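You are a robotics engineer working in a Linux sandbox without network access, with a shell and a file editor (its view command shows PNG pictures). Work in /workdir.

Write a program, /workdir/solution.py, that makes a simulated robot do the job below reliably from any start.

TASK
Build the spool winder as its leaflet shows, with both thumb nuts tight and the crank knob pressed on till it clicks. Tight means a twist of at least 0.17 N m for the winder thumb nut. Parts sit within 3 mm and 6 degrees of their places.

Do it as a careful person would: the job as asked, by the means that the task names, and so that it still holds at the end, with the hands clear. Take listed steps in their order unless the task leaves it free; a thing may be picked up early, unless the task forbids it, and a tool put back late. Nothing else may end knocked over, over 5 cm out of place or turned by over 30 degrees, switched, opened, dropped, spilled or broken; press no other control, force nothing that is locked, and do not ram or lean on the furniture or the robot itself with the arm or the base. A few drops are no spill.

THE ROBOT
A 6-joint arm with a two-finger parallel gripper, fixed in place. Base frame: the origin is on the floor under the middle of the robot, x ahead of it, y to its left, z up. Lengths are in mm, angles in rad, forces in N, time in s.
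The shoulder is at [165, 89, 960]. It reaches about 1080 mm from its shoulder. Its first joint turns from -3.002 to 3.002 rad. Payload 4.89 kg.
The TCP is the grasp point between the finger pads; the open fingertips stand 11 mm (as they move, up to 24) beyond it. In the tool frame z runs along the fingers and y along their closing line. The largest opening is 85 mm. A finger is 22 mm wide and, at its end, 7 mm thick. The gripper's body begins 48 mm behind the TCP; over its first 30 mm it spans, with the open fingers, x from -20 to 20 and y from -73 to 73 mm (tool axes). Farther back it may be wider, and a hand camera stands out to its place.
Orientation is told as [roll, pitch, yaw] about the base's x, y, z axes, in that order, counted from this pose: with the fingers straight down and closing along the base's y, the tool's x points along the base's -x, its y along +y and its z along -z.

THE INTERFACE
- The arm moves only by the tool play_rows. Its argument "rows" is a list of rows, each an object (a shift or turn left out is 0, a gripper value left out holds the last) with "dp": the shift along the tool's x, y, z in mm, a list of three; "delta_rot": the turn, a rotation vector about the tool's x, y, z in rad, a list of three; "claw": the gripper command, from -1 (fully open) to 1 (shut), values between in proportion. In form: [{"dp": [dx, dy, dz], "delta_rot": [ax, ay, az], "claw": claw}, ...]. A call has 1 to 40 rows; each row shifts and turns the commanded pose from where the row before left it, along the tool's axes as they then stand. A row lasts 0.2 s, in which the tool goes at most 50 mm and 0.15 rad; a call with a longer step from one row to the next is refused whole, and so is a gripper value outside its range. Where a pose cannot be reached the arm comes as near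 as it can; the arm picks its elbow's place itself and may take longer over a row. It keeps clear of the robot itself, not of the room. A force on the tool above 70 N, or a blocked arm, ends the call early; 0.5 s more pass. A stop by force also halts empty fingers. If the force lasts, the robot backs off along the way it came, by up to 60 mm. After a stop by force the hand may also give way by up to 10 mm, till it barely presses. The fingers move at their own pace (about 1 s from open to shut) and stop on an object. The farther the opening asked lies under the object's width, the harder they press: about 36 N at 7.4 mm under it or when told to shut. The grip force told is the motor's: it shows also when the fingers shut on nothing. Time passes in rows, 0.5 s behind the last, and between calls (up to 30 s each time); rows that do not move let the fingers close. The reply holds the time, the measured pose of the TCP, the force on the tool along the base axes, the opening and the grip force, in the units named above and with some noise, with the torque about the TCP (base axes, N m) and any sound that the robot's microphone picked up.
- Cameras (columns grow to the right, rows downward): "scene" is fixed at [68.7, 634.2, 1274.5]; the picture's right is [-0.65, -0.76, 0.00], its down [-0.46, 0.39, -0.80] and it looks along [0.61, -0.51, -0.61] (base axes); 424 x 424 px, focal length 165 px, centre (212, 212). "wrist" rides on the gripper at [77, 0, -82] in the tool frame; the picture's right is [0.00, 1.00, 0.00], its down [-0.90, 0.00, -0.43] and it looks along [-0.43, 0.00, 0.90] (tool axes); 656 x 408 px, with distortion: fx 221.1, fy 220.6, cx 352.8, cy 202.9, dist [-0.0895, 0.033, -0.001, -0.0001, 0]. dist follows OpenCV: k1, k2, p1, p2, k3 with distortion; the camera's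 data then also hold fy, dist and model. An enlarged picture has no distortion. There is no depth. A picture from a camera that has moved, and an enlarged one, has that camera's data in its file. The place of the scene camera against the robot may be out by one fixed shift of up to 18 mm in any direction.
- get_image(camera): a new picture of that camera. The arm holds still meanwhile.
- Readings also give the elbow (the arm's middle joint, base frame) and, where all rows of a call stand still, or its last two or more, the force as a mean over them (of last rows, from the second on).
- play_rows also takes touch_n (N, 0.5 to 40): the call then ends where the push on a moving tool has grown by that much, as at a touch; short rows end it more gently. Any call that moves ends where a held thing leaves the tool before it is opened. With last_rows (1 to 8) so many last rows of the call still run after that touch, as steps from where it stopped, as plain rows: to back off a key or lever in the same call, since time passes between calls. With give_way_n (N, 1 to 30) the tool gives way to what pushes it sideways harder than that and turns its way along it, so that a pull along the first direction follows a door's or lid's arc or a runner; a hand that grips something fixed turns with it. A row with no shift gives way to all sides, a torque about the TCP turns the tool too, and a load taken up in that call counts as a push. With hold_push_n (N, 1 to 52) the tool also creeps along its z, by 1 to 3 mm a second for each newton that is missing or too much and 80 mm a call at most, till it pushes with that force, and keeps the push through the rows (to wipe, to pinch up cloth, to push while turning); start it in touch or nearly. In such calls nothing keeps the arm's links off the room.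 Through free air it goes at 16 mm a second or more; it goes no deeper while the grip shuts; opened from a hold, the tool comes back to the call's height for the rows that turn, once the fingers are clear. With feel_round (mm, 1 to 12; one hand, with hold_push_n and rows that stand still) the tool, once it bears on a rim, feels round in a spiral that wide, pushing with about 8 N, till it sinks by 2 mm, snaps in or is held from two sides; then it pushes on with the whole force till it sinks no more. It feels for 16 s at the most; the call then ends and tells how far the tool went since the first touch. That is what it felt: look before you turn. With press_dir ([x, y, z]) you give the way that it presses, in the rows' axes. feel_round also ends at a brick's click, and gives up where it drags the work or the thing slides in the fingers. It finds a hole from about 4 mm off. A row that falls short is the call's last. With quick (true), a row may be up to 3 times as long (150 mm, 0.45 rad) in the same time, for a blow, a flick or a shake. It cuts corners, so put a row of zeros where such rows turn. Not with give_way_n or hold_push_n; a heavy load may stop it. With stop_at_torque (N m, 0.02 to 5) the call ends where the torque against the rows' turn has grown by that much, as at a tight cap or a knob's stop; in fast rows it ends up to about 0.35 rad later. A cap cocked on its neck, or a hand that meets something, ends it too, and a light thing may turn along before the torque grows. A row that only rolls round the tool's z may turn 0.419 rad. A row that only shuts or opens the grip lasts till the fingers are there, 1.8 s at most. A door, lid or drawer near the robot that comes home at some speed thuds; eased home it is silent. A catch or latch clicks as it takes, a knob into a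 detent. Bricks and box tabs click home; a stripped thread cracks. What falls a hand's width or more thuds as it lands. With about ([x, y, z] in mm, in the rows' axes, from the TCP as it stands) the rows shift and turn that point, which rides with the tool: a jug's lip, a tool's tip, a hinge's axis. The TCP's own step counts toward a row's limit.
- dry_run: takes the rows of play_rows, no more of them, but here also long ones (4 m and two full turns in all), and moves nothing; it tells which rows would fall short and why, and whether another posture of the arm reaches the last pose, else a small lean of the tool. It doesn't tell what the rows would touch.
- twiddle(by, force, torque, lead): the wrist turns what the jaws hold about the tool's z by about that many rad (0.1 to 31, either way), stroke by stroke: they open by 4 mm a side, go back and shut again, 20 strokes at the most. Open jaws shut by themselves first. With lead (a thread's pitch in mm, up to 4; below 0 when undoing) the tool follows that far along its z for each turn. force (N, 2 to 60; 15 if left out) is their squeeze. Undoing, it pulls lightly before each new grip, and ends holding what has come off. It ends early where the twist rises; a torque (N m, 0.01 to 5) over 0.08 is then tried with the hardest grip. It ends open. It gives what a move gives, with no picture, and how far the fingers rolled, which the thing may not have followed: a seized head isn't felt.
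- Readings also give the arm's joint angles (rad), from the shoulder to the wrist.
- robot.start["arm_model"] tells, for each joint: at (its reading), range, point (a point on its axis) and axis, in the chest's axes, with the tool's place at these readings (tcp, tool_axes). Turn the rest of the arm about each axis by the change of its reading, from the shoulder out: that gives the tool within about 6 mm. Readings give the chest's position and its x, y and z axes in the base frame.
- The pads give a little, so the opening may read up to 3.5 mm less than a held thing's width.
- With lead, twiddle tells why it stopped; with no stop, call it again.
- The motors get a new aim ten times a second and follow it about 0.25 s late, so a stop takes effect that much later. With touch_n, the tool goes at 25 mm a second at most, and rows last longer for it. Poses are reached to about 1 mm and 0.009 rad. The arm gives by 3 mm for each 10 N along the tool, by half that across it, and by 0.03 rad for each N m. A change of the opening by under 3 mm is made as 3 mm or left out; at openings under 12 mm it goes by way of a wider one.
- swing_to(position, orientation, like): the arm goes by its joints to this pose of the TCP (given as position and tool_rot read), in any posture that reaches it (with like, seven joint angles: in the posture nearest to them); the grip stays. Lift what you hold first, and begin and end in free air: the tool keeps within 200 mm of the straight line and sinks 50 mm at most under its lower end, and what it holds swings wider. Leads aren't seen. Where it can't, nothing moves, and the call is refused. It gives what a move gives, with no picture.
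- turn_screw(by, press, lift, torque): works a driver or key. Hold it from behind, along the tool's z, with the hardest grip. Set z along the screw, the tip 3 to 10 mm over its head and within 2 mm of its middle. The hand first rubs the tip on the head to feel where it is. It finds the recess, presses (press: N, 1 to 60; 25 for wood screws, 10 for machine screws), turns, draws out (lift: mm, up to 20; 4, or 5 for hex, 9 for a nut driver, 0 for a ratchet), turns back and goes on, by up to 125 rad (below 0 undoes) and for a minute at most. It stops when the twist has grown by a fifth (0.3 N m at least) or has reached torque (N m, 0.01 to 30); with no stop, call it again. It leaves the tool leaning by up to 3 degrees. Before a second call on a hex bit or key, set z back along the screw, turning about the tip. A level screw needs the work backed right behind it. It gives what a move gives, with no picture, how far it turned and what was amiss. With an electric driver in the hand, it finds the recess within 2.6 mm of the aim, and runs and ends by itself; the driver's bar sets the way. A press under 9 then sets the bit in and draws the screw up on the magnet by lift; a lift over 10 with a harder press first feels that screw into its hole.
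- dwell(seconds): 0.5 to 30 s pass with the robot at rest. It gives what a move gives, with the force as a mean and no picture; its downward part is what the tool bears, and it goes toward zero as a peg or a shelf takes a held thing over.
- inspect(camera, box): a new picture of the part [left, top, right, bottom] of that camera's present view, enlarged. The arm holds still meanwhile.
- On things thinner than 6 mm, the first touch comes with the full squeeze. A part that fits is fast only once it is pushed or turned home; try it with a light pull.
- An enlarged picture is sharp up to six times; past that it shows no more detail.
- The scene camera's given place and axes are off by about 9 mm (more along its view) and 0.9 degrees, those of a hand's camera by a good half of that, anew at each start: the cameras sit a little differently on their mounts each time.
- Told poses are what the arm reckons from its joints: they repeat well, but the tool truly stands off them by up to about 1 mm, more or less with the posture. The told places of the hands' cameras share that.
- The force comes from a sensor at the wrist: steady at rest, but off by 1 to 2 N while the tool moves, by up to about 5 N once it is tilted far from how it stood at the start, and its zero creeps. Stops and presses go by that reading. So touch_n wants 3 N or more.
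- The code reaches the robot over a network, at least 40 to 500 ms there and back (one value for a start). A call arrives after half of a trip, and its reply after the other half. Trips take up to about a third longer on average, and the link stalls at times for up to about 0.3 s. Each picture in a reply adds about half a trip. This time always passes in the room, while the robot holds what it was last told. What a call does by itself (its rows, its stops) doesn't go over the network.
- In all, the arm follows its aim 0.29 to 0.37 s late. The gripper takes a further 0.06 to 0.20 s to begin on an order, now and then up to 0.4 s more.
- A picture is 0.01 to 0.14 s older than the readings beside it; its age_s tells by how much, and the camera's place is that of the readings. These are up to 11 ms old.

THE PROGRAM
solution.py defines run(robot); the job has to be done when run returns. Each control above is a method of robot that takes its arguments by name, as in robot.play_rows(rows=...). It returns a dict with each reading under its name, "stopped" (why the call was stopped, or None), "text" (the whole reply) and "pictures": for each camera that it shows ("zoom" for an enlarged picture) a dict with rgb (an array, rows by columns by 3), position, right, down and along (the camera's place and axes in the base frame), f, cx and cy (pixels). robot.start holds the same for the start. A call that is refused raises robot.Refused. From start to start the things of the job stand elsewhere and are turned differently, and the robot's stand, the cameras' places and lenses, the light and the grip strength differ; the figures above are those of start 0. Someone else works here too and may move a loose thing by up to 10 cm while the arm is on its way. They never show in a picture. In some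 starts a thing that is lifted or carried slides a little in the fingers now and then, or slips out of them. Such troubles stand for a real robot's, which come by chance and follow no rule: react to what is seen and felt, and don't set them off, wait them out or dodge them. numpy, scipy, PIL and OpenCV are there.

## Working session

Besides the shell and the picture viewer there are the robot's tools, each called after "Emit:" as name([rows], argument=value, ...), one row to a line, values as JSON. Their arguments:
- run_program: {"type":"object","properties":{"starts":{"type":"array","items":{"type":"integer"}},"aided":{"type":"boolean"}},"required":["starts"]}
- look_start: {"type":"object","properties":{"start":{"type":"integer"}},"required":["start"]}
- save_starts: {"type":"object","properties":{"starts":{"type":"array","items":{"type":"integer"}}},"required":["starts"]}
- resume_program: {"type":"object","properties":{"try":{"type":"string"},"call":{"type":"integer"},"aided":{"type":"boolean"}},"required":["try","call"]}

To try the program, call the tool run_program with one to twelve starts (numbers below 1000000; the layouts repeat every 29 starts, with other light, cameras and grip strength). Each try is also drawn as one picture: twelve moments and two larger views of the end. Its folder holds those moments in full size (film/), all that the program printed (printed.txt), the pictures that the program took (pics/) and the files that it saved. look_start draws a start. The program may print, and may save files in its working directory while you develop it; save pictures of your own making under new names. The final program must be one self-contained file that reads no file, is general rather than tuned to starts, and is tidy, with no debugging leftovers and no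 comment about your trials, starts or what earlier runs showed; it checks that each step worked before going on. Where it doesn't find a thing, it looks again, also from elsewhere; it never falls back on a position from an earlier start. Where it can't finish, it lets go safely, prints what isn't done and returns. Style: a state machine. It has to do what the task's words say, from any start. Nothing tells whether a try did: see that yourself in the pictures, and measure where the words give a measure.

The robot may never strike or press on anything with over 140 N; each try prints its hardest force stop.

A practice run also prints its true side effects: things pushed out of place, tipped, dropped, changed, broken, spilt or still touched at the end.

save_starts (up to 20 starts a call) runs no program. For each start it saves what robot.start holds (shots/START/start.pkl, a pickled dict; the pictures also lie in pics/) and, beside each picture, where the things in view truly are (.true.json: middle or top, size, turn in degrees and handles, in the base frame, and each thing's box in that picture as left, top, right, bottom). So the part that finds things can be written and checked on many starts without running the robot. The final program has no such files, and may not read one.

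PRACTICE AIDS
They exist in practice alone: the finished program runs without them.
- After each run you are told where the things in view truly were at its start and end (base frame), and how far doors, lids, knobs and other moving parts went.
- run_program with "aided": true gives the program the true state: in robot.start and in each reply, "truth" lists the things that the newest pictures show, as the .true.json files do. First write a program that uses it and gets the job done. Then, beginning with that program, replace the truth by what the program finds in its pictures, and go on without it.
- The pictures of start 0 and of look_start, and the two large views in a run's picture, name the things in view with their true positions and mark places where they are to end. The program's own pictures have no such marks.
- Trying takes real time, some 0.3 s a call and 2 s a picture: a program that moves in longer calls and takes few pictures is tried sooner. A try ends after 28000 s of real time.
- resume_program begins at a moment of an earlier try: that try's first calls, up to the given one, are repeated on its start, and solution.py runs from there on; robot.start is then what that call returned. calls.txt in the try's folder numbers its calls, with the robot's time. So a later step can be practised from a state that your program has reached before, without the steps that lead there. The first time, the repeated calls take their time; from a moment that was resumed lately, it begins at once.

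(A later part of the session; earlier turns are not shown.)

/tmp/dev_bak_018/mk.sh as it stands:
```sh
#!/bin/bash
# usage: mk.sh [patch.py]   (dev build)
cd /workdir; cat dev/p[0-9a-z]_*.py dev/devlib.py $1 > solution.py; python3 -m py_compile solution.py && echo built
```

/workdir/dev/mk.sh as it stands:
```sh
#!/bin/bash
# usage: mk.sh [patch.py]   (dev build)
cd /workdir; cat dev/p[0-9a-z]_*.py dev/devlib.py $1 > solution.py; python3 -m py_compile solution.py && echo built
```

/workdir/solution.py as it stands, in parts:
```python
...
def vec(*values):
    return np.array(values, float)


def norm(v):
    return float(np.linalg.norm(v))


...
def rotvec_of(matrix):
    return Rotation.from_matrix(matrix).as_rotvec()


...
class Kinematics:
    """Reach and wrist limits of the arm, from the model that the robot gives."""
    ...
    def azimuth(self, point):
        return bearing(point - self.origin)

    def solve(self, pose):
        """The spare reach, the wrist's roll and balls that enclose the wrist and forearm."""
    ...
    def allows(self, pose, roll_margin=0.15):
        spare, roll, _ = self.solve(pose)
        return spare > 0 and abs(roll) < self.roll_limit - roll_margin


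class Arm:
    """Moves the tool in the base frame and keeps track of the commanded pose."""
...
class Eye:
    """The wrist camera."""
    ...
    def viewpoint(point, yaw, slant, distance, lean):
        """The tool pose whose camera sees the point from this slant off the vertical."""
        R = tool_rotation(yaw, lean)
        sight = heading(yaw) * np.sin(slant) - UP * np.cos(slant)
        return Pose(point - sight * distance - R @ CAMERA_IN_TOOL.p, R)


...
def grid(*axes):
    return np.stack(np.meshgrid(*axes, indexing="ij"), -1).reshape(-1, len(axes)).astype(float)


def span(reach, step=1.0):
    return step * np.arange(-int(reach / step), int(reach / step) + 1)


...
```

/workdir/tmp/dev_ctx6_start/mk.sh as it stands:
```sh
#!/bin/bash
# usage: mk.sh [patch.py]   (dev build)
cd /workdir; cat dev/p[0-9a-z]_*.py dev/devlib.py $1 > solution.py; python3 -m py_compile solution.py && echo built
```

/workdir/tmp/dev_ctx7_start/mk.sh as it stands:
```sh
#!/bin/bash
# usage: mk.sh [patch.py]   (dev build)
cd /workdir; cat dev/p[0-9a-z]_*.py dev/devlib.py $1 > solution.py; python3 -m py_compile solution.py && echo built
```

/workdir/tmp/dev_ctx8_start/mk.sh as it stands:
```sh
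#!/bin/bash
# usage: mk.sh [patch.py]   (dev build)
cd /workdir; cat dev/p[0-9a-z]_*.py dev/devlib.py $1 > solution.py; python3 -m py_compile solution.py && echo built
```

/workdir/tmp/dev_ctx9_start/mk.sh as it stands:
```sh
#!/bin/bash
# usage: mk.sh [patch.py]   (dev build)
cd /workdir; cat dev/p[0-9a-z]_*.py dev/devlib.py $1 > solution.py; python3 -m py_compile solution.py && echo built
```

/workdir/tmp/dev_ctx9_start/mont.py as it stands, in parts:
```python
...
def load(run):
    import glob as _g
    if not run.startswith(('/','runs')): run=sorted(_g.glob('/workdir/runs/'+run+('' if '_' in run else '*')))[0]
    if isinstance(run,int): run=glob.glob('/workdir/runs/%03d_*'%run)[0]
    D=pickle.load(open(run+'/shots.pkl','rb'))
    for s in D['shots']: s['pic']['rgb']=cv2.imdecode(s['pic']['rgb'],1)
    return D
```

Emit:
run_program(starts=[20,21,22,23,24,25,26,27,28])

```text
start 20: the program ran to its end; ended at 1925 s after 754 calls; force stops 0; side effects: none; picture: runs/034_start20/film.png
truly, at the start (base frame, mm): gear spacer middle [544.0, 33.0, 755.0], turned 155.0 degrees; bridge pillar middle [709.0, -176.0, 757.0], turned 166.0 degrees; crank gear middle [440.0, 479.0, 779.0], turned 1.0 degrees; double gear middle [305.0, 412.0, 760.0], turned -95.0 degrees; idler gear middle [521.0, 377.0, 759.0], turned 123.0 degrees; spindle gear middle [356.0, 235.0, 773.0], turned -24.0 degrees; gear bridge middle [568.0, 84.0, 764.0], turned -45.0 degrees; spool hub middle [813.0, -147.0, 780.0], turned -45.0 degrees; guide post middle [996.0, -18.0, 810.0], turned -45.0 degrees
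truly, at the end (base frame, mm): steel axle middle [643.0, 185.0, 780.0], turned -46.0 degrees; steel axle middle [683.0, 145.0, 780.0], turned -44.0 degrees; gear spacer middle [684.0, 145.0, 771.0], turned 104.0 degrees; bridge pillar middle [752.0, 76.0, 782.0], turned -166.0 degrees; crank gear middle [603.0, 226.0, 795.0], turned -47.0 degrees; double gear middle [644.0, 185.0, 781.0], turned 140.0 degrees; idler gear middle [683.0, 144.0, 787.0], turned 70.0 degrees; spindle gear middle [714.0, 114.0, 801.0], turned -82.0 degrees; gear bridge middle [657.0, 172.0, 804.0], turned -45.0 degrees; winder crank middle [614.0, 214.0, 824.0], turned -46.0 degrees; spool hub middle [714.0, 115.0, 841.0], turned -82.0 degrees; guide post middle [693.0, 217.0, 812.0], turned -30.0 degrees; guide roller middle [693.0, 218.0, 860.0], turned -150.0 degrees; winder thumb nut middle [752.0, 76.0, 816.0], turned -20.0 degrees; winder thumb nut middle [560.0, 268.0, 816.0], turned -134.0 degrees; crank knob middle [629.0, 200.0, 836.0], turned 148.0 degrees
A thumb nut bears a twist of 0.26 N m.
A thumb nut bears a twist of 0.29 N m.
Setback in PICK: the crank knob is no longer where it was measured
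The spool winder is built.

start 21: the program ran to its end; ended at 2042 s after 936 calls; force stops 0; side effects: none; picture: runs/034_start21/film.png
truly, at the start (base frame, mm): steel axle middle [877.0, 171.0, 776.0], turned -45.0 degrees; steel axle middle [907.0, 141.0, 776.0], turned -45.0 degrees; steel axle middle [936.0, 112.0, 776.0], turned -45.0 degrees; steel axle middle [966.0, 82.0, 776.0], turned -45.0 degrees; gear spacer middle [750.0, 337.0, 755.0], turned -140.0 degrees; bridge pillar middle [1025.0, 100.0, 749.0], turned 130.0 degrees; crank gear middle [430.0, 566.0, 779.0], turned 36.0 degrees; double gear middle [325.0, 499.0, 760.0], turned -58.0 degrees; idler gear middle [548.0, 501.0, 759.0], turned 150.0 degrees; spindle gear middle [327.0, 344.0, 773.0], turned -166.0 degrees; gear bridge middle [568.0, 155.0, 764.0], turned -45.0 degrees; winder crank middle [713.0, 48.0, 763.0], turned 45.0 degrees; spool hub middle [962.0, 261.0, 771.0], turned 119.0 degrees; guide post middle [996.0, 52.0, 810.0], turned -45.0 degrees; winder thumb nut middle [720.0, -58.0, 756.0], turned 144.0 degrees
truly, at the end (base frame, mm): steel axle middle [642.0, 257.0, 780.0], turned -35.0 degrees; steel axle middle [682.0, 216.0, 780.0], turned -47.0 degrees; gear spacer middle [682.0, 216.0, 771.0], turned -151.0 degrees; bridge pillar middle [751.0, 146.0, 782.0], turned -10.0 degrees; crank gear middle [602.0, 297.0, 795.0], turned 41.0 degrees; double gear middle [642.0, 257.0, 781.0], turned -138.0 degrees; idler gear middle [682.0, 215.0, 787.0], turned 83.0 degrees; spindle gear middle [713.0, 186.0, 801.0], turned -142.0 degrees; gear bridge middle [655.0, 243.0, 804.0], turned -45.0 degrees; winder crank middle [613.0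, 285.0, 824.0], turned -48.0 degrees; spool hub middle [713.0, 185.0, 841.0], turned -140.0 degrees; guide post middle [692.0, 288.0, 812.0], turned 27.0 degrees; guide roller middle [692.0, 288.0, 860.0], turned -15.0 degrees; winder thumb nut middle [559.0, 340.0, 816.0], turned 140.0 degrees; winder thumb nut middle [751.0, 147.0, 816.0], turned 120.0 degrees; crank knob middle [626.0, 270.0, 836.0], turned -146.0 degrees
Setback in PICK: the spacer is no longer where it was measured
Looking for a missing spacer.
A thumb nut bears a twist of 0.26 N m.
A thumb nut bears a twist of 0.26 N m.
The spool winder is built.

start 22: the program ran to its end; ended at 2158 s after 869 calls; force stops 0; side effects: none; picture: runs/034_start22/film.png
truly, at the start (base frame, mm): steel axle middle [641.0, 641.0, 776.0], turned 0.0 degrees; steel axle middle [683.0, 641.0, 776.0], turned 0.0 degrees; steel axle middle [725.0, 641.0, 776.0], turned 0.0 degrees; gear spacer middle [624.0, 367.0, 755.0], turned 90.0 degrees; gear spacer middle [694.0, 758.0, 746.0], turned -178.0 degrees; bridge pillar middle [657.0, 608.0, 766.0], turned 48.0 degrees; bridge pillar middle [683.0, 349.0, 766.0], turned 173.0 degrees; crank gear middle [5.0, 622.0, 779.0], turned 137.0 degrees; double gear middle [-16.0, 493.0, 762.0], turned -113.0 degrees; idler gear middle [188.0, 639.0, 759.0], turned -96.0 degrees; spindle gear middle [192.0, 436.0, 773.0], turned 78.0 degrees; gear bridge middle [392.0, 411.0, 764.0], turned 0.0 degrees; winder crank middle [620.0, 421.0, 763.0], turned 0.0 degrees; spool hub middle [749.0, 426.0, 780.0], turned -7.0 degrees; guide post middle [767.0, 641.0, 810.0], turned 0.0 degrees; guide roller middle [627.0, 782.0, 748.0], turned 167.0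 degrees
truly, at the end (base frame, mm): steel axle middle [373.0, 536.0, 780.0], turned 3.0 degrees; steel axle middle [431.0, 536.0, 780.0], turned 15.0 degrees; bridge pillar middle [528.0, 535.0, 782.0], turned -157.0 degrees; crank gear middle [316.0, 536.0, 795.0], turned 88.0 degrees; double gear middle [373.0, 536.0, 781.0], turned 108.0 degrees; idler gear middle [431.0, 536.0, 787.0], turned -104.0 degrees; spindle gear middle [474.0, 536.0, 801.0], turned 23.0 degrees; gear bridge middle [393.0, 536.0, 804.0], turned 0.0 degrees; winder crank middle [332.0, 535.0, 824.0], turned -2.0 degrees; spool hub middle [474.0, 536.0, 841.0], turned 23.0 degrees; guide post middle [386.0, 593.0, 812.0], turned 15.0 degrees; guide roller middle [387.0, 594.0, 860.0], turned -118.0 degrees; winder thumb nut middle [256.0, 536.0, 816.0], turned 57.0 degrees; winder thumb nut middle [528.0, 535.0, 816.0], turned 60.0 degrees; crank knob middle [353.0, 535.0, 836.0], turned -161.0 degrees; winder base middle [393.0, 549.0, 786.0], turned 0.0 degrees
Setback in CHECK: the axle is not seen on its seat
Setback in PICK: the pillar is no longer where it was measured
Looking for a missing pillar.
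A thumb nut bears a twist of 0.26 N m.
A thumb nut bears a twist of 0.26 N m.
The spool winder is built.

start 23: the program ran to its end; ended at 1731 s after 722 calls; force stops 0; side effects: none; picture: runs/034_start23/film.png
truly, at the start (base frame, mm): steel axle middle [841.0, -225.0, 776.0], turned -90.0 degrees; bridge pillar middle [657.0, -175.0, 766.0], turned 179.0 degrees; bridge pillar middle [704.0, -217.0, 766.0], turned 48.0 degrees; crank gear middle [788.0, 489.0, 779.0], turned -116.0 degrees; double gear middle [676.0, 441.0, 765.0], turned -90.0 degrees; idler gear middle [697.0, 342.0, 759.0], turned 160.0 degrees; spindle gear middle [572.0, 425.0, 773.0], turned -4.0 degrees; gear bridge middle [611.0, 108.0, 764.0], turned -90.0 degrees; winder crank middle [601.0, -140.0, 763.0], turned -65.0 degrees; spool hub middle [548.0, -250.0, 780.0], turned -26.0 degrees; guide post middle [841.0, -267.0, 810.0], turned -90.0 degrees; crank knob middle [897.0, -238.0, 750.0], turned -5.0 degrees
truly, at the end (base frame, mm): steel axle middle [736.0, 70.0, 780.0], turned -56.0 degrees; crank gear middle [736.0, 185.0, 795.0], turned -180.0 degrees; double gear middle [736.0, 127.0, 781.0], turned -110.0 degrees; idler gear middle [736.0, 70.0, 787.0], turned 74.0 degrees; spindle gear middle [736.0, 28.0, 801.0], turned -75.0 degrees; gear bridge middle [736.0, 108.0, 804.0], turned -90.0 degrees; winder crank middle [737.0, 168.0, 824.0], turned -89.0 degrees; spool hub middle [737.0, 27.0, 841.0], turned 15.0 degrees; guide post middle [794.0, 114.0, 812.0], turned -60.0 degrees; guide roller middle [793.0, 115.0, 860.0], turned 84.0 degrees; winder thumb nut middle [736.0, 244.0, 816.0], turned 175.0 degrees; crank knob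 middle [737.0, 148.0, 836.0], turned 34.0 degrees; winder base middle [749.0, 107.0, 786.0], turned -90.0 degrees; winder kit board middle [706.0, 106.0, 751.0], turned -90.0 degrees; towel middle [987.0, 122.0, 767.0], its own corners [[927.0, 122.0, 741.0], [988.0, 52.0, 759.0], [924.0, 100.0, 790.0], [993.0, 245.0, 741.0]], 22% lying open
A thumb nut bears a twist of 0.29 N m.
A thumb nut bears a twist of 0.29 N m.
The spool winder is built.

start 24: the program ran to its end; ended at 1760 s after 823 calls; force stops 0; side effects: none; picture: runs/034_start24/film.png
truly, at the start (base frame, mm): gear spacer middle [610.0, -511.0, 755.0], turned -112.0 degrees; bridge pillar middle [486.0, -798.0, 757.0], turned 34.0 degrees; bridge pillar middle [183.0, -658.0, 766.0], turned 112.0 degrees; crank gear middle [850.0, -249.0, 779.0], turned -114.0 degrees; double gear middle [736.0, -185.0, 765.0], turned 49.0 degrees; idler gear middle [733.0, -336.0, 759.0], turned -135.0 degrees; spindle gear middle [556.0, -186.0, 773.0], turned -164.0 degrees; gear bridge middle [438.0, -356.0, 764.0], turned -135.0 degrees; winder crank middle [353.0, -599.0, 763.0], turned 154.0 degrees; spool hub middle [250.0, -605.0, 780.0], turned -44.0 degrees; guide post middle [335.0, -783.0, 810.0], turned -135.0 degrees; guide roller middle [426.0, -796.0, 748.0], turned 128.0 degrees; winder thumb nut middle [629.0, -552.0, 749.0], turned -135.0 degrees; winder thumb nut middle [545.0, -700.0, 747.0], turned 64.0 degrees; crank knob middle [271.0, -429.0, 759.0], turned 0.0 degrees
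truly, at the end (base frame, mm): steel axle middle [498.0, -471.0, 780.0], turned -124.0 degrees; crank gear middle [580.0, -391.0, 795.0], turned -132.0 degrees; double gear middle [539.0, -431.0, 781.0], turned 9.0 degrees; idler gear middle [498.0, -471.0, 787.0], turned 128.0 degrees; spindle gear middle [469.0, -502.0, 801.0], turned 146.0 degrees; gear bridge middle [526.0, -445.0, 804.0], turned -135.0 degrees; winder crank middle [569.0, -404.0, 824.0], turned -132.0 degrees; spool hub middle [469.0, -502.0, 841.0], turned -34.0 degrees; guide post middle [571.0, -481.0, 812.0], turned -120.0 degrees; guide roller middle [571.0, -481.0, 860.0], turned 143.0 degrees; winder thumb nut middle [622.0, -348.0, 816.0], turned -172.0 degrees; winder thumb nut middle [429.0, -540.0, 816.0], turned 19.0 degrees; crank knob middle [556.0, -419.0, 836.0], turned 12.0 degrees; winder base middle [534.0, -454.0, 786.0], turned -135.0 degrees; winder kit board middle [504.0, -425.0, 751.0], turned -135.0 degrees; towel middle [713.0, -612.0, 767.0], its own corners [[671.0, -569.0, 741.0], [665.0, -662.0, 759.0], [653.0, -583.0, 790.0], [805.0, -529.0, 741.0]], 22% lying open
Setback in FIT: the arm stopped on its way: stopped in row 11: the held thing left the tool; the commanded pose is now the measured one
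Looking for a missing spacer.
Setback in FIT: the arm stopped on its way: stopped in row 6: the held thing left the tool; the commanded pose is now the measured one
Looking for a missing double gear.
A thumb nut bears a twist of 0.27 N m.
A thumb nut bears a twist of 0.26 N m.
The spool winder is built.

start 25: the program ran to its end; ended at 2444 s after 1083 calls; force stops 0; side effects: none; picture: runs/034_start25/film.png
truly, at the start (base frame, mm): steel axle middle [806.0, 171.0, 776.0], turned -45.0 degrees; steel axle middle [836.0, 141.0, 776.0], turned -45.0 degrees; steel axle middle [865.0, 112.0, 776.0], turned -45.0 degrees; steel axle middle [895.0, 82.0, 776.0], turned -45.0 degrees; gear spacer middle [615.0, -24.0, 755.0], turned 50.0 degrees; gear spacer middle [684.0, -131.0, 755.0], turned 48.0 degrees; bridge pillar middle [871.0, 299.0, 757.0], turned 155.0 degrees; crank gear middle [358.0, 595.0, 777.0], turned -118.0 degrees; double gear middle [284.0, 478.0, 765.0], turned -66.0 degrees; idler gear middle [308.0, 276.0, 759.0], turned 125.0 degrees; spindle gear middle [241.0, 383.0, 773.0], turned 13.0 degrees; gear bridge middle [497.0, 155.0, 764.0], turned -45.0 degrees; winder crank middle [690.0, -12.0, 763.0], turned 141.0 degrees; spool hub middle [742.0, -76.0, 780.0], turned -45.0 degrees; guide post middle [925.0, 52.0, 810.0], turned -45.0 degrees; guide roller middle [634.0, -71.0, 757.0], turned 164.0 degrees
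truly, at the end (base frame, mm): gear spacer middle [612.0, 217.0, 771.0], turned 49.0 degrees; gear spacer middle [642.0, 187.0, 771.0], turned 64.0 degrees; bridge pillar middle [489.0, 340.0, 782.0], turned -174.0 degrees; bridge pillar middle [681.0, 148.0, 782.0], turned -15.0 degrees; crank gear middle [532.0, 298.0, 795.0], turned 138.0 degrees; double gear middle [571.0, 257.0, 781.0], turned -84.0 degrees; idler gear middle [612.0, 217.0, 787.0], turned 70.0 degrees; spindle gear middle [642.0, 187.0, 801.0], turned -30.0 degrees; gear bridge middle [585.0, 244.0, 804.0], turned -45.0 degrees; winder crank middle [544.0, 287.0, 824.0], turned -42.0 degrees; spool hub middle [642.0, 186.0, 841.0], turned -30.0 degrees; guide post middle [917.0, 341.0, 748.0], turned 29.0 degrees; winder thumb nut middle [489.0, 340.0, 816.0], turned -36.0 degrees; winder leaflet middle [1052.0, 367.0, 873.0], turned -46.0 degrees; towel middle [753.0, 430.0, 767.0], its own corners [[711.0, 388.0, 741.0], [804.0, 382.0, 759.0], [724.0, 370.0, 790.0], [671.0, 522.0, 741.0]], 22% lying open; teal t-shirt middle [1168.0, 34.0, 775.0], its own corners (two of the hem, then the upper outer ends) [[1228.0, 8.0, 741.0], [1159.0, 11.0, 741.0], [1100.0, 117.0, 741.0], [1178.0, 78.0, 741.0]], the middle of its top edge [1172.0, 61.0, 816.0], 17% lying open
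A thumb nut bears a twist of 0.26 N m.
A thumb nut bears a twist of 0.27 N m.
Setback in FIT: the arm stopped on its way: stopped in row 14: the held thing left the tool; the commanded pose is now the measured one
Looking for a missing guide post.
Setback in SHIFT: the hand has no room to take or fit the guide post
Setback in SHIFT: the hand has no room to take or fit the guide post
Looking for a missing guide post.
Setback in SHIFT: the hand has no room to take or fit the guide post
Setback in SHIFT: the hand has no room to take or fit the guide post
Setback in SHIFT: the hand has no room to take or fit the guide post
Looking for a missing guide post.
Setback in SHIFT: the hand has no room to take or fit the guide post
Not done: guide post, crank knob, guide roller

start 26: the program ran to its end; ended at 1767 s after 837 calls; force stops 0; side effects: none; picture: runs/034_start26/film.png
truly, at the start (base frame, mm): gear spacer middle [399.0, 702.0, 746.0], turned -168.0 degrees; crank gear middle [129.0, 621.0, 779.0], turned 71.0 degrees; double gear middle [135.0, 459.0, 765.0], turned -89.0 degrees; idler gear middle [219.0, 606.0, 759.0], turned 0.0 degrees; spindle gear middle [242.0, 433.0, 773.0], turned -110.0 degrees; gear bridge middle [442.0, 411.0, 764.0], turned 0.0 degrees; spool hub middle [795.0, 340.0, 780.0], turned -68.0 degrees
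truly, at the end (base frame, mm): steel axle middle [424.0, 536.0, 780.0], turned 11.0 degrees; steel axle middle [481.0, 536.0, 780.0], turned 5.0 degrees; gear spacer middle [481.0, 536.0, 771.0], turned 163.0 degrees; bridge pillar middle [307.0, 536.0, 782.0], turned -78.0 degrees; bridge pillar middle [579.0, 535.0, 782.0], turned 171.0 degrees; crank gear middle [367.0, 536.0, 795.0], turned 88.0 degrees; double gear middle [424.0, 536.0, 781.0], turned -99.0 degrees; idler gear middle [481.0, 536.0, 787.0], turned -37.0 degrees; spindle gear middle [524.0, 536.0, 801.0], turned -139.0 degrees; gear bridge middle [443.0, 536.0, 804.0], turned 0.0 degrees; winder crank middle [383.0, 535.0, 824.0], turned -2.0 degrees; spool hub middle [524.0, 537.0, 841.0], turned -48.0 degrees; guide post middle [436.0, 594.0, 812.0], turned 15.0 degrees; guide roller middle [437.0, 594.0, 860.0], turned -150.0 degrees; winder thumb nut middle [306.0, 536.0, 816.0], turned 77.0 degrees; winder thumb nut middle [578.0, 536.0, 816.0], turned 113.0 degrees
Setback in PICK: the double gear is no longer where it was measured
Looking for a missing double gear.
Setback in PICK: the arm stopped on its way: stopped in row 3: the held thing left the tool; the commanded pose is now the measured one
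A thumb nut bears a twist of 0.26 N m.
Setback in FIT: the arm stopped on its way: stopped in row 9: the held thing left the tool; the commanded pose is now the measured one
Looking for a missing thumb nut.
A thumb nut bears a twist of 0.27 N m.
The spool winder is built.

start 27: the program ran to its end; ended at 1801 s after 753 calls; force stops 0; side effects: none; picture: runs/034_start27/film.png
truly, at the start (base frame, mm): steel axle middle [771.0, 65.0, 776.0], turned -45.0 degrees; gear spacer middle [706.0, 144.0, 755.0], turned 175.0 degrees; gear spacer middle [626.0, -249.0, 749.0], turned -46.0 degrees; bridge pillar middle [781.0, -71.0, 766.0], turned 162.0 degrees; bridge pillar middle [614.0, -188.0, 766.0], turned 153.0 degrees; crank gear middle [302.0, 501.0, 774.0], turned 75.0 degrees; double gear middle [217.0, 382.0, 762.0], turned -163.0 degrees; idler gear middle [276.0, 204.0, 759.0], turned -43.0 degrees; spindle gear middle [348.0, 228.0, 773.0], turned 54.0 degrees; gear bridge middle [462.0, 49.0, 764.0], turned -45.0 degrees; winder crank middle [768.0, 152.0, 754.0], turned -64.0 degrees; spool hub middle [715.0, -129.0, 780.0], turned 12.0 degrees; guide post middle [890.0, -54.0, 810.0], turned -45.0 degrees; guide roller middle [994.0, 27.0, 748.0], turned 125.0 degrees; winder thumb nut middle [713.0, 43.0, 756.0], turned 141.0 degrees; winder thumb nut middle [841.0, 112.0, 747.0], turned 93.0 degrees
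truly, at the end (base frame, mm): steel axle middle [537.0, 150.0, 780.0], turned -30.0 degrees; steel axle middle [578.0, 110.0, 780.0], turned -30.0 degrees; gear spacer middle [578.0, 110.0, 771.0], turned 152.0 degrees; bridge pillar middle [646.0, 41.0, 782.0], turned 168.0 degrees; crank gear middle [497.0, 191.0, 795.0], turned -45.0 degrees; double gear middle [537.0, 150.0, 781.0], turned 71.0 degrees; idler gear middle [577.0, 109.0, 787.0], turned -66.0 degrees; spindle gear middle [608.0, 80.0, 801.0], turned 32.0 degrees; gear bridge middle [551.0, 137.0, 804.0], turned -45.0 degrees; winder crank middle [508.0, 179.0, 824.0], turned -45.0 degrees; spool hub middle [609.0, 80.0, 841.0], turned 32.0 degrees; guide post middle [587.0, 182.0, 812.0], turned -30.0 degrees; guide roller middle [586.0, 183.0, 860.0], turned 124.0 degrees; winder thumb nut middle [454.0, 233.0, 816.0], turned 164.0 degrees; winder thumb nut middle [647.0, 41.0, 816.0], turned 43.0 degrees; crank knob middle [523.0, 164.0, 836.0], turned 87.0 degrees
Setback in PICK: the spacer is no longer where it was measured
Looking for a missing spacer.
A thumb nut bears a twist of 0.27 N m.
A thumb nut bears a twist of 0.30 N m.
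The spool winder is built.

start 28: the program ran to its end; ended at 946 s after 553 calls; force stops 0; side effects: none; picture: runs/034_start28/film.png
truly, at the start (base frame, mm): steel axle middle [599.0, 591.0, 776.0], turned 0.0 degrees; steel axle middle [641.0, 591.0, 776.0], turned 0.0 degrees; steel axle middle [683.0, 591.0, 776.0], turned 0.0 degrees; steel axle middle [725.0, 591.0, 776.0], turned 0.0 degrees; gear spacer middle [340.0, 598.0, 755.0], turned 109.0 degrees; gear spacer middle [589.0, 311.0, 755.0], turned -139.0 degrees; bridge pillar middle [787.0, 635.0, 757.0], turned 83.0 degrees; bridge pillar middle [690.0, 645.0, 749.0], turned -3.0 degrees; crank gear middle [17.0, 575.0, 779.0], turned 86.0 degrees; double gear middle [131.0, 450.0, 765.0], turned -169.0 degrees; idler gear middle [175.0, 586.0, 759.0], turned 13.0 degrees; spindle gear middle [53.0, 328.0, 773.0], turned -24.0 degrees; gear bridge middle [392.0, 361.0, 764.0], turned 0.0 degrees; winder crank middle [634.0, 380.0, 763.0], turned -127.0 degrees; spool hub middle [711.0, 292.0, 780.0], turned 101.0 degrees; guide post middle [767.0, 591.0, 810.0], turned 0.0 degrees
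truly, at the end (base frame, mm): steel axle middle [431.0, 487.0, 780.0], turned 11.0 degrees; steel axle middle [473.0, 486.0, 780.0], turned -158.0 degrees; gear spacer middle [473.0, 485.0, 771.0], turned -124.0 degrees; bridge pillar middle [787.0, 635.0, 757.0], turned 83.0 degrees; bridge pillar middle [690.0, 645.0, 749.0], turned -3.0 degrees; crank gear middle [316.0, 486.0, 795.0], turned 86.0 degrees; double gear middle [374.0, 486.0, 781.0], turned 178.0 degrees; idler gear middle [431.0, 487.0, 787.0], turned 3.0 degrees; spindle gear middle [53.0, 328.0, 773.0], turned -24.0 degrees; gear bridge middle [392.0, 361.0, 764.0], turned 0.0 degrees; winder crank middle [634.0, 380.0, 763.0], turned -127.0 degrees; spool hub middle [711.0, 292.0, 780.0], turned 101.0 degrees; guide post middle [767.0, 591.0, 810.0], turned 0.0 degrees; guide roller middle [686.0, 483.0, 757.0], turned 151.0 degrees; winder thumb nut middle [556.0, 633.0, 751.0], turned 73.0 degrees; winder thumb nut middle [601.0, 660.0, 747.0], turned -10.0 degrees
Setback in FIT: the arm stopped on its way: stopped in row 8: the held thing left the tool; the commanded pose is now the measured one
Looking for a missing axle.
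Setback in LOCATE: the arm fell short of a pose
Setback in LOCATE: the arm fell short of a pose
Setback in LOCATE: the arm fell short of a pose
Setback in LOCATE: the arm fell short of a pose
Setback in LOCATE: the arm fell short of a pose
Setback in LOCATE: the arm fell short of a pose
Setback in LOCATE: the arm fell short of a pose
Setback in LOCATE: the arm fell short of a pose
Setback in LOCATE: the arm fell short of a pose
Setback in LOCATE: the arm fell short of a pose
Setback in LOCATE: the arm fell short of a pose
Setback in LOCATE: the arm fell short of a pose
Setback in LOCATE: the arm fell short of a pose
Setback in LOCATE: the arm fell short of a pose
Setback in LOCATE: the arm fell short of a pose
Setback in LOCATE: the arm fell short of a pose
Setback in LOCATE: the arm fell short of a pose
Setback in LOCATE: the arm fell short of a pose
Setback in LOCATE: the arm fell short of a pose
Setback in LOCATE: the arm fell short of a pose
Setback in LOCATE: the arm fell short of a pose
Setback in LOCATE: the arm fell short of a pose
Setback in LOCATE: the arm fell short of a pose
Setback in LOCATE: the arm fell short of a pose
Setback in LOCATE: the arm fell short of a pose
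Setback in LOCATE: the arm fell short of a pose
Setback in LOCATE: the arm fell short of a pose
Setback in LOCATE: the arm fell short of a pose
Setback in LOCATE: the arm fell short of a pose
Setback in LOCATE: the arm fell short of a pose
Setback in LOCATE: the arm fell short of a pose
Not done: spindle gear, pillar, pillar, bridge, thumb nut, thumb nut, crank, spool hub, guide post, crank knob, guide roller
```

View /workdir/runs/034_start28/film.png

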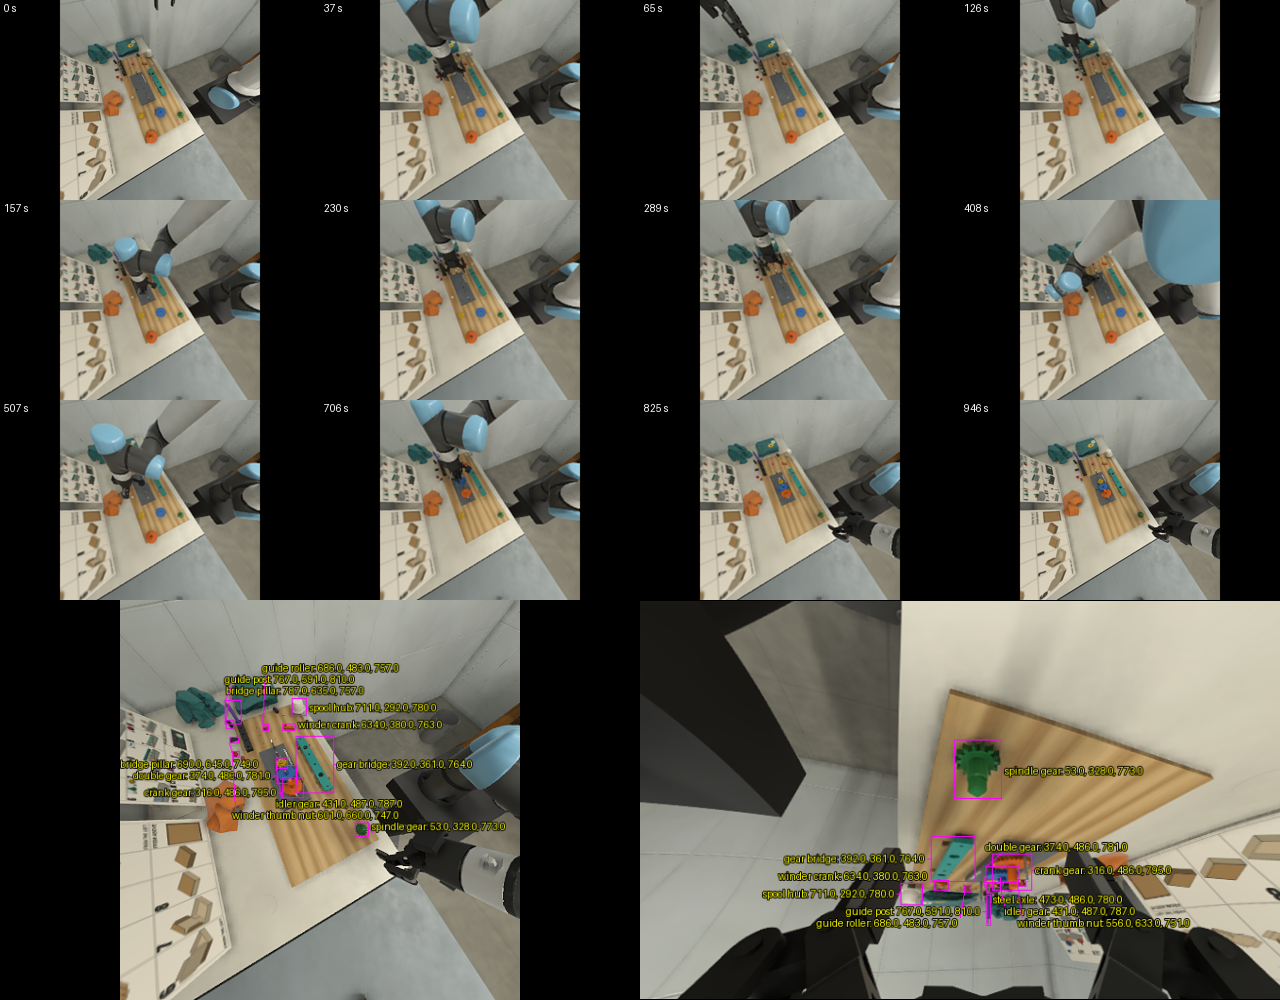

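```bash
cd /workdir; ls runs/034_start28 runs/034_start28/film; tail -150 runs/034_start28/calls.txt | tr '\n' ';'; ls runs/034_start28/pics | tail -6
```

```text
runs/034_start28:
calls.txt
film
film.png
pics
printed.txt
solution.py

runs/034_start28/film:
00_0s.png
01_37s.png
02_65s.png
03_126s.png
04_157s.png
05_230s.png
06_289s.png
07_408s.png
08_507s.png
09_706s.png
10_825s.png
11_946s.png
404 755.1 s play_rows;405 757.3 s play_rows;406 759.0 s play_rows;407 760.5 s play_rows;408 761.6 s play_rows;409 764.9 s play_rows;410 766.2 s play_rows;411 766.5 s inspect;412 768.1 s play_rows;413 773.5 s play_rows;414 774.6 s play_rows;415 776.0 s play_rows;416 778.5 s play_rows;417 780.0 s play_rows;418 781.6 s play_rows;419 783.1 s play_rows;420 785.0 s play_rows;421 785.3 s inspect;422 789.1 s play_rows;423 789.4 s inspect;424 793.4 s play_rows;425 793.6 s inspect;426 798.0 s play_rows;427 798.2 s inspect;428 804.8 s play_rows;429 806.1 s play_rows;430 807.2 s play_rows;431 808.3 s play_rows;432 809.5 s play_rows;433 810.7 s play_rows;434 811.9 s play_rows;435 813.0 s play_rows;436 814.1 s play_rows;437 815.3 s play_rows;438 816.4 s play_rows;439 817.5 s play_rows;440 818.6 s play_rows;441 819.8 s play_rows;442 820.9 s play_rows;443 822.0 s play_rows;444 823.1 s play_rows;445 824.3 s play_rows;446 825.4 s play_rows;447 826.5 s play_rows;448 827.6 s play_rows;449 828.9 s play_rows;450 830.0 s play_rows;451 831.1 s play_rows;452 832.2 s play_rows;453 833.4 s play_rows;454 834.5 s play_rows;455 835.6 s play_rows;456 836.7 s play_rows;457 837.9 s play_rows;458 839.0 s play_rows;459 840.1 s play_rows;460 841.2 s play_rows;461 842.4 s play_rows;462 843.5 s play_rows;463 844.6 s play_rows;464 845.8 s play_rows;465 846.9 s play_rows;466 848.0 s play_rows;467 849.1 s play_rows;468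 850.2 s play_rows;469 851.4 s play_rows;470 852.5 s play_rows;471 853.6 s play_rows;472 854.7 s play_rows;473 855.9 s play_rows;474 857.0 s play_rows;475 858.2 s play_rows;476 859.3 s play_rows;477 860.5 s play_rows;478 861.5 s play_rows;479 862.6 s play_rows;480 863.8 s play_rows;481 864.9 s play_rows;482 866.0 s play_rows;483 867.1 s play_rows;484 868.3 s play_rows;485 869.4 s play_rows;486 870.5 s play_rows;487 871.6 s play_rows;488 872.7 s play_rows;489 873.9 s play_rows;490 875.0 s play_rows;491 876.0 s play_rows;492 877.1 s play_rows;493 878.3 s play_rows;494 879.4 s play_rows;495 880.5 s play_rows;496 881.6 s play_rows;497 882.8 s play_rows;498 883.9 s play_rows;499 885.0 s play_rows;500 886.1 s play_rows;501 887.3 s play_rows;502 888.4 s play_rows;503 889.5 s play_rows;504 890.6 s play_rows;505 891.8 s play_rows;506 892.9 s play_rows;507 894.0 s play_rows;508 895.1 s play_rows;509 896.2 s play_rows;510 897.4 s play_rows;511 898.5 s play_rows;512 899.6 s play_rows;513 900.8 s play_rows;514 901.9 s play_rows;515 903.0 s play_rows;516 904.2 s play_rows;517 905.3 s play_rows;518 906.4 s play_rows;519 907.6 s play_rows;520 908.7 s play_rows;521 909.8 s play_rows;522 911.0 s play_rows;523 912.1 s play_rows;524 913.2 s play_rows;525 914.3 s play_rows;526 915.4 s play_rows;527 916.6 s play_rows;528 917.7 s play_rows;529 918.8 s play_rows;530 919.9 s play_rows;531 921.0 s play_rows;532 922.2 s play_rows;533 923.4 s play_rows;534 924.5 s play_rows;535 925.7 s play_rows;536 926.8 s play_rows;537 927.9 s play_rows;538 929.0 s play_rows;539 930.1 s play_rows;540 931.2 s play_rows;541 932.4 s play_rows;542 933.5 s play_rows;543 934.7 s play_rows;544 935.8 s play_rows;545 937.0 s play_rows;546 938.1 s play_rows;547 939.2 s play_rows;548 940.3 s play_rows;549 941.4 s play_rows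;550 942.6 s play_rows;551 943.7 s play_rows;552 944.8 s play_rows;553 945.9 s play_rows;471_zoom.json
471_zoom.png
473_zoom.json
473_zoom.png
475_zoom.json
475_zoom.png
```

```bash
cd /workdir; cp solution.py tmp/final_034.py; cat > /tmp/probe.py <<'EOF'

def run(robot):
    start = pickle.loads(base64.b64decode(MODEL))
    kin = Kinematics(start)
    arm = Arm.__new__(Arm); arm.robot, arm.kin, arm.reply, arm.clicks = robot, kin, robot.start, 0; arm.aim = arm.pose
    print(robot.start['text'][:900])
    point = vec(53, 328, 773); az = kin.azimuth(point); a = arm.pose; out = []
    for side, steep, further in grid(span(2.4, 0.4), (0.3, 0.6, 0.9), (0,)):
        for lean in (-0.35, -0.05):
            b = Eye.viewpoint(point, az + side, steep, 185.0 + 40 + further, steep + lean)
            if kin.allows(b):
                r = robot.dry_run(rows=[{"dp": (a.R.T @ (b.p - a.p)).tolist(), "delta_rot": rotvec_of(a.R.T @ b.R).tolist()}])
                LOG(round(side, 1), steep, lean, b.p.round(), 'near' * (norm(b.p - a.p) < 40), np.round(kin.solve(b)[:2], 2), r['text'].replace('\n', ' | ')[:420])
    LOG({k: str(v)[:100] for k, v in r.items()})
EOF
python3 - <<'EOF'
import pickle,base64,glob
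print(glob.glob('/workdir/shots/*')[:40])
EOF
cat dev/resume.py
```

```text
['/workdir/shots/3', '/workdir/shots/8', '/workdir/shots/5', '/workdir/shots/17', '/workdir/shots/9', '/workdir/shots/2', '/workdir/shots/11', '/workdir/shots/13', '/workdir/shots/6', '/workdir/shots/14', '/workdir/shots/19', '/workdir/shots/7', '/workdir/shots/0', '/workdir/shots/10', '/workdir/shots/18', '/workdir/shots/15', '/workdir/shots/12', '/workdir/shots/16', '/workdir/shots/4', '/workdir/shots/1']
# usage: resume.py RUN STEP [STOP_AT]  -> builds solution.py that starts at that step's SIGHT
import sys,pickle,base64,os
D=pickle.load(open('/workdir/runs/%s/shots.pkl'%sys.argv[1],'rb'))
S=[s for s in D['snaps'] if s['step']==int(sys.argv[2])][0]
open('/tmp/snap.py','w').write('\nSNAP=%r\n'%base64.b64encode(pickle.dumps(S))+('STOP_AT=%s\n'%sys.argv[3] if len(sys.argv)>3 else ''))
os.system('/workdir/dev/mk.sh /tmp/snap.py'); print('call',S['call'])
```

Emit:
save_starts(starts=[25,28])

```text
shots/25: start.pkl, pics/000_scene.true.json, pics/000_wrist.true.json
shots/28: start.pkl, pics/000_scene.true.json, pics/000_wrist.true.json
```

```bash
cd /workdir; cat > dev/model.py <<'EOF'
import pickle,base64,sys
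s=pickle.load(open('/workdir/shots/%s/start.pkl'%sys.argv[1],'rb'))
print('MODEL=%r'%base64.b64encode(pickle.dumps({k:s[k] for k in('arm_model','chest position')})))
print(s['arm_model'],s['chest position'],file=sys.stderr)
EOF
(python3 dev/model.py 28; cat /tmp/probe.py) > /tmp/p2.py; dev/mk.sh /tmp/p2.py
```

```text
built{'at': [0.13928, 0.10908, 0.0, 1.57429, 1.68389, 1.57167, 0.13963], 'range': [[-2.96706, 2.96706], [-1.65806, 1.95477], [0.0, 0.0], [0.03491, 2.86234], [-1.15192, 4.76475], [-2.96706, 2.96706], [-3.05433, 3.05433]], 'point': [[60.0, 0.0, 0.0], [40.8, 136.7, 0.0], [40.8, 136.7, 0.0], [104.8, 13.4, 422.5], [490.6, 67.4, 378.5], [473.0, 193.2, 378.5], [572.1, 207.0, 278.5]], 'axis': [[0.0, 0.0, 1.0], [-0.1388, 0.9903, 0.0], [0.0, 0.0, 0.0], [-0.1388, 0.9903, 0.0], [0.1388, -0.9903, 0.0], [-0.9903, -0.1388, -0.0005], [0.0006, -0.0007, -1.0]], 'slides': [False, False, False, False, False, False, False], 'tcp': [572.2, 206.9, 136.5], 'tool_axes': [[-1.0, 0.0003, -0.0006], [0.0003, 1.0, -0.0007], [0.0006, -0.0007, -1.0]]} [0.1, 0.1, 960.0]
```

Emit:
resume_program(try="034_start28", call=428)

```text
start 28: the program ran to its end; ended at 817 s after 49 calls; force stops 0; side effects: none; picture: runs/036_start28/film.png
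truly, at the start (base frame, mm): steel axle middle [599.0, 591.0, 776.0], turned 0.0 degrees; steel axle middle [641.0, 591.0, 776.0], turned 0.0 degrees; steel axle middle [683.0, 591.0, 776.0], turned 0.0 degrees; steel axle middle [725.0, 591.0, 776.0], turned 0.0 degrees; gear spacer middle [340.0, 598.0, 755.0], turned 109.0 degrees; gear spacer middle [589.0, 311.0, 755.0], turned -139.0 degrees; bridge pillar middle [787.0, 635.0, 757.0], turned 83.0 degrees; bridge pillar middle [690.0, 645.0, 749.0], turned -3.0 degrees; crank gear middle [17.0, 575.0, 779.0], turned 86.0 degrees; double gear middle [131.0, 450.0, 765.0], turned -169.0 degrees; idler gear middle [175.0, 586.0, 759.0], turned 13.0 degrees; spindle gear middle [53.0, 328.0, 773.0], turned -24.0 degrees; gear bridge middle [392.0, 361.0, 764.0], turned 0.0 degrees; winder crank middle [634.0, 380.0, 763.0], turned -127.0 degrees; spool hub middle [711.0, 292.0, 780.0], turned 101.0 degrees; guide post middle [767.0, 591.0, 810.0], turned 0.0 degrees
truly, at the end (base frame, mm): steel axle middle [473.0, 486.0, 780.0], turned -158.0 degrees; bridge pillar middle [787.0, 635.0, 757.0], turned 83.0 degrees; bridge pillar middle [690.0, 645.0, 749.0], turned -3.0 degrees; crank gear middle [316.0, 486.0, 795.0], turned 86.0 degrees; double gear middle [374.0, 486.0, 781.0], turned 178.0 degrees; idler gear middle [431.0, 487.0, 787.0], turned 3.0 degrees; spindle gear middle [53.0, 328.0, 773.0], turned -24.0 degrees; gear bridge middle [392.0, 361.0, 764.0], turned 0.0 degrees; winder crank middle [634.0, 380.0, 763.0], turned -127.0 degrees; spool hub middle [711.0, 292.0, 780.0], turned 101.0 degrees; guide post middle [767.0, 591.0, 810.0], turned 0.0 degrees; guide roller middle [686.0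, 483.0, 757.0], turned 151.0 degrees; winder thumb nut middle [556.0, 633.0, 751.0], turned 73.0 degrees; winder thumb nut middle [601.0, 660.0, 747.0], turned -10.0 degrees; crank knob middle [769.0, 397.0, 759.0], turned -69.0 degrees
clock: 804.8
position: [-1.0, 319.0, 888.9]
tool_rot: [0.01, -0.525, 0.319]
force: [1.3, -0.1, -0.7]
ft_torque: [0.04, 0.17, 0.07]
opening: 85.2
finger_force: 0.0
joint angles: [1.714, -0.138, 0.0, 2.557, 2.534, 2.086, 1.361]
elbow: [61.1, -59.0, 1381.0]
out of reach, approached as far as the arm can: row 27 (row 27: the arm would meet the robot's body; short by 4.0 mm and 0.017 rad)
joints allow a turn about the tool's z of: [1.571, -4.363]
chest position: [0.1, 0.1, 960.0]
chest axes: [[1.0, 0.0, 0.0], [0.0, 1.0, 0.0], [0.0, 0.0, 1.0]]
```

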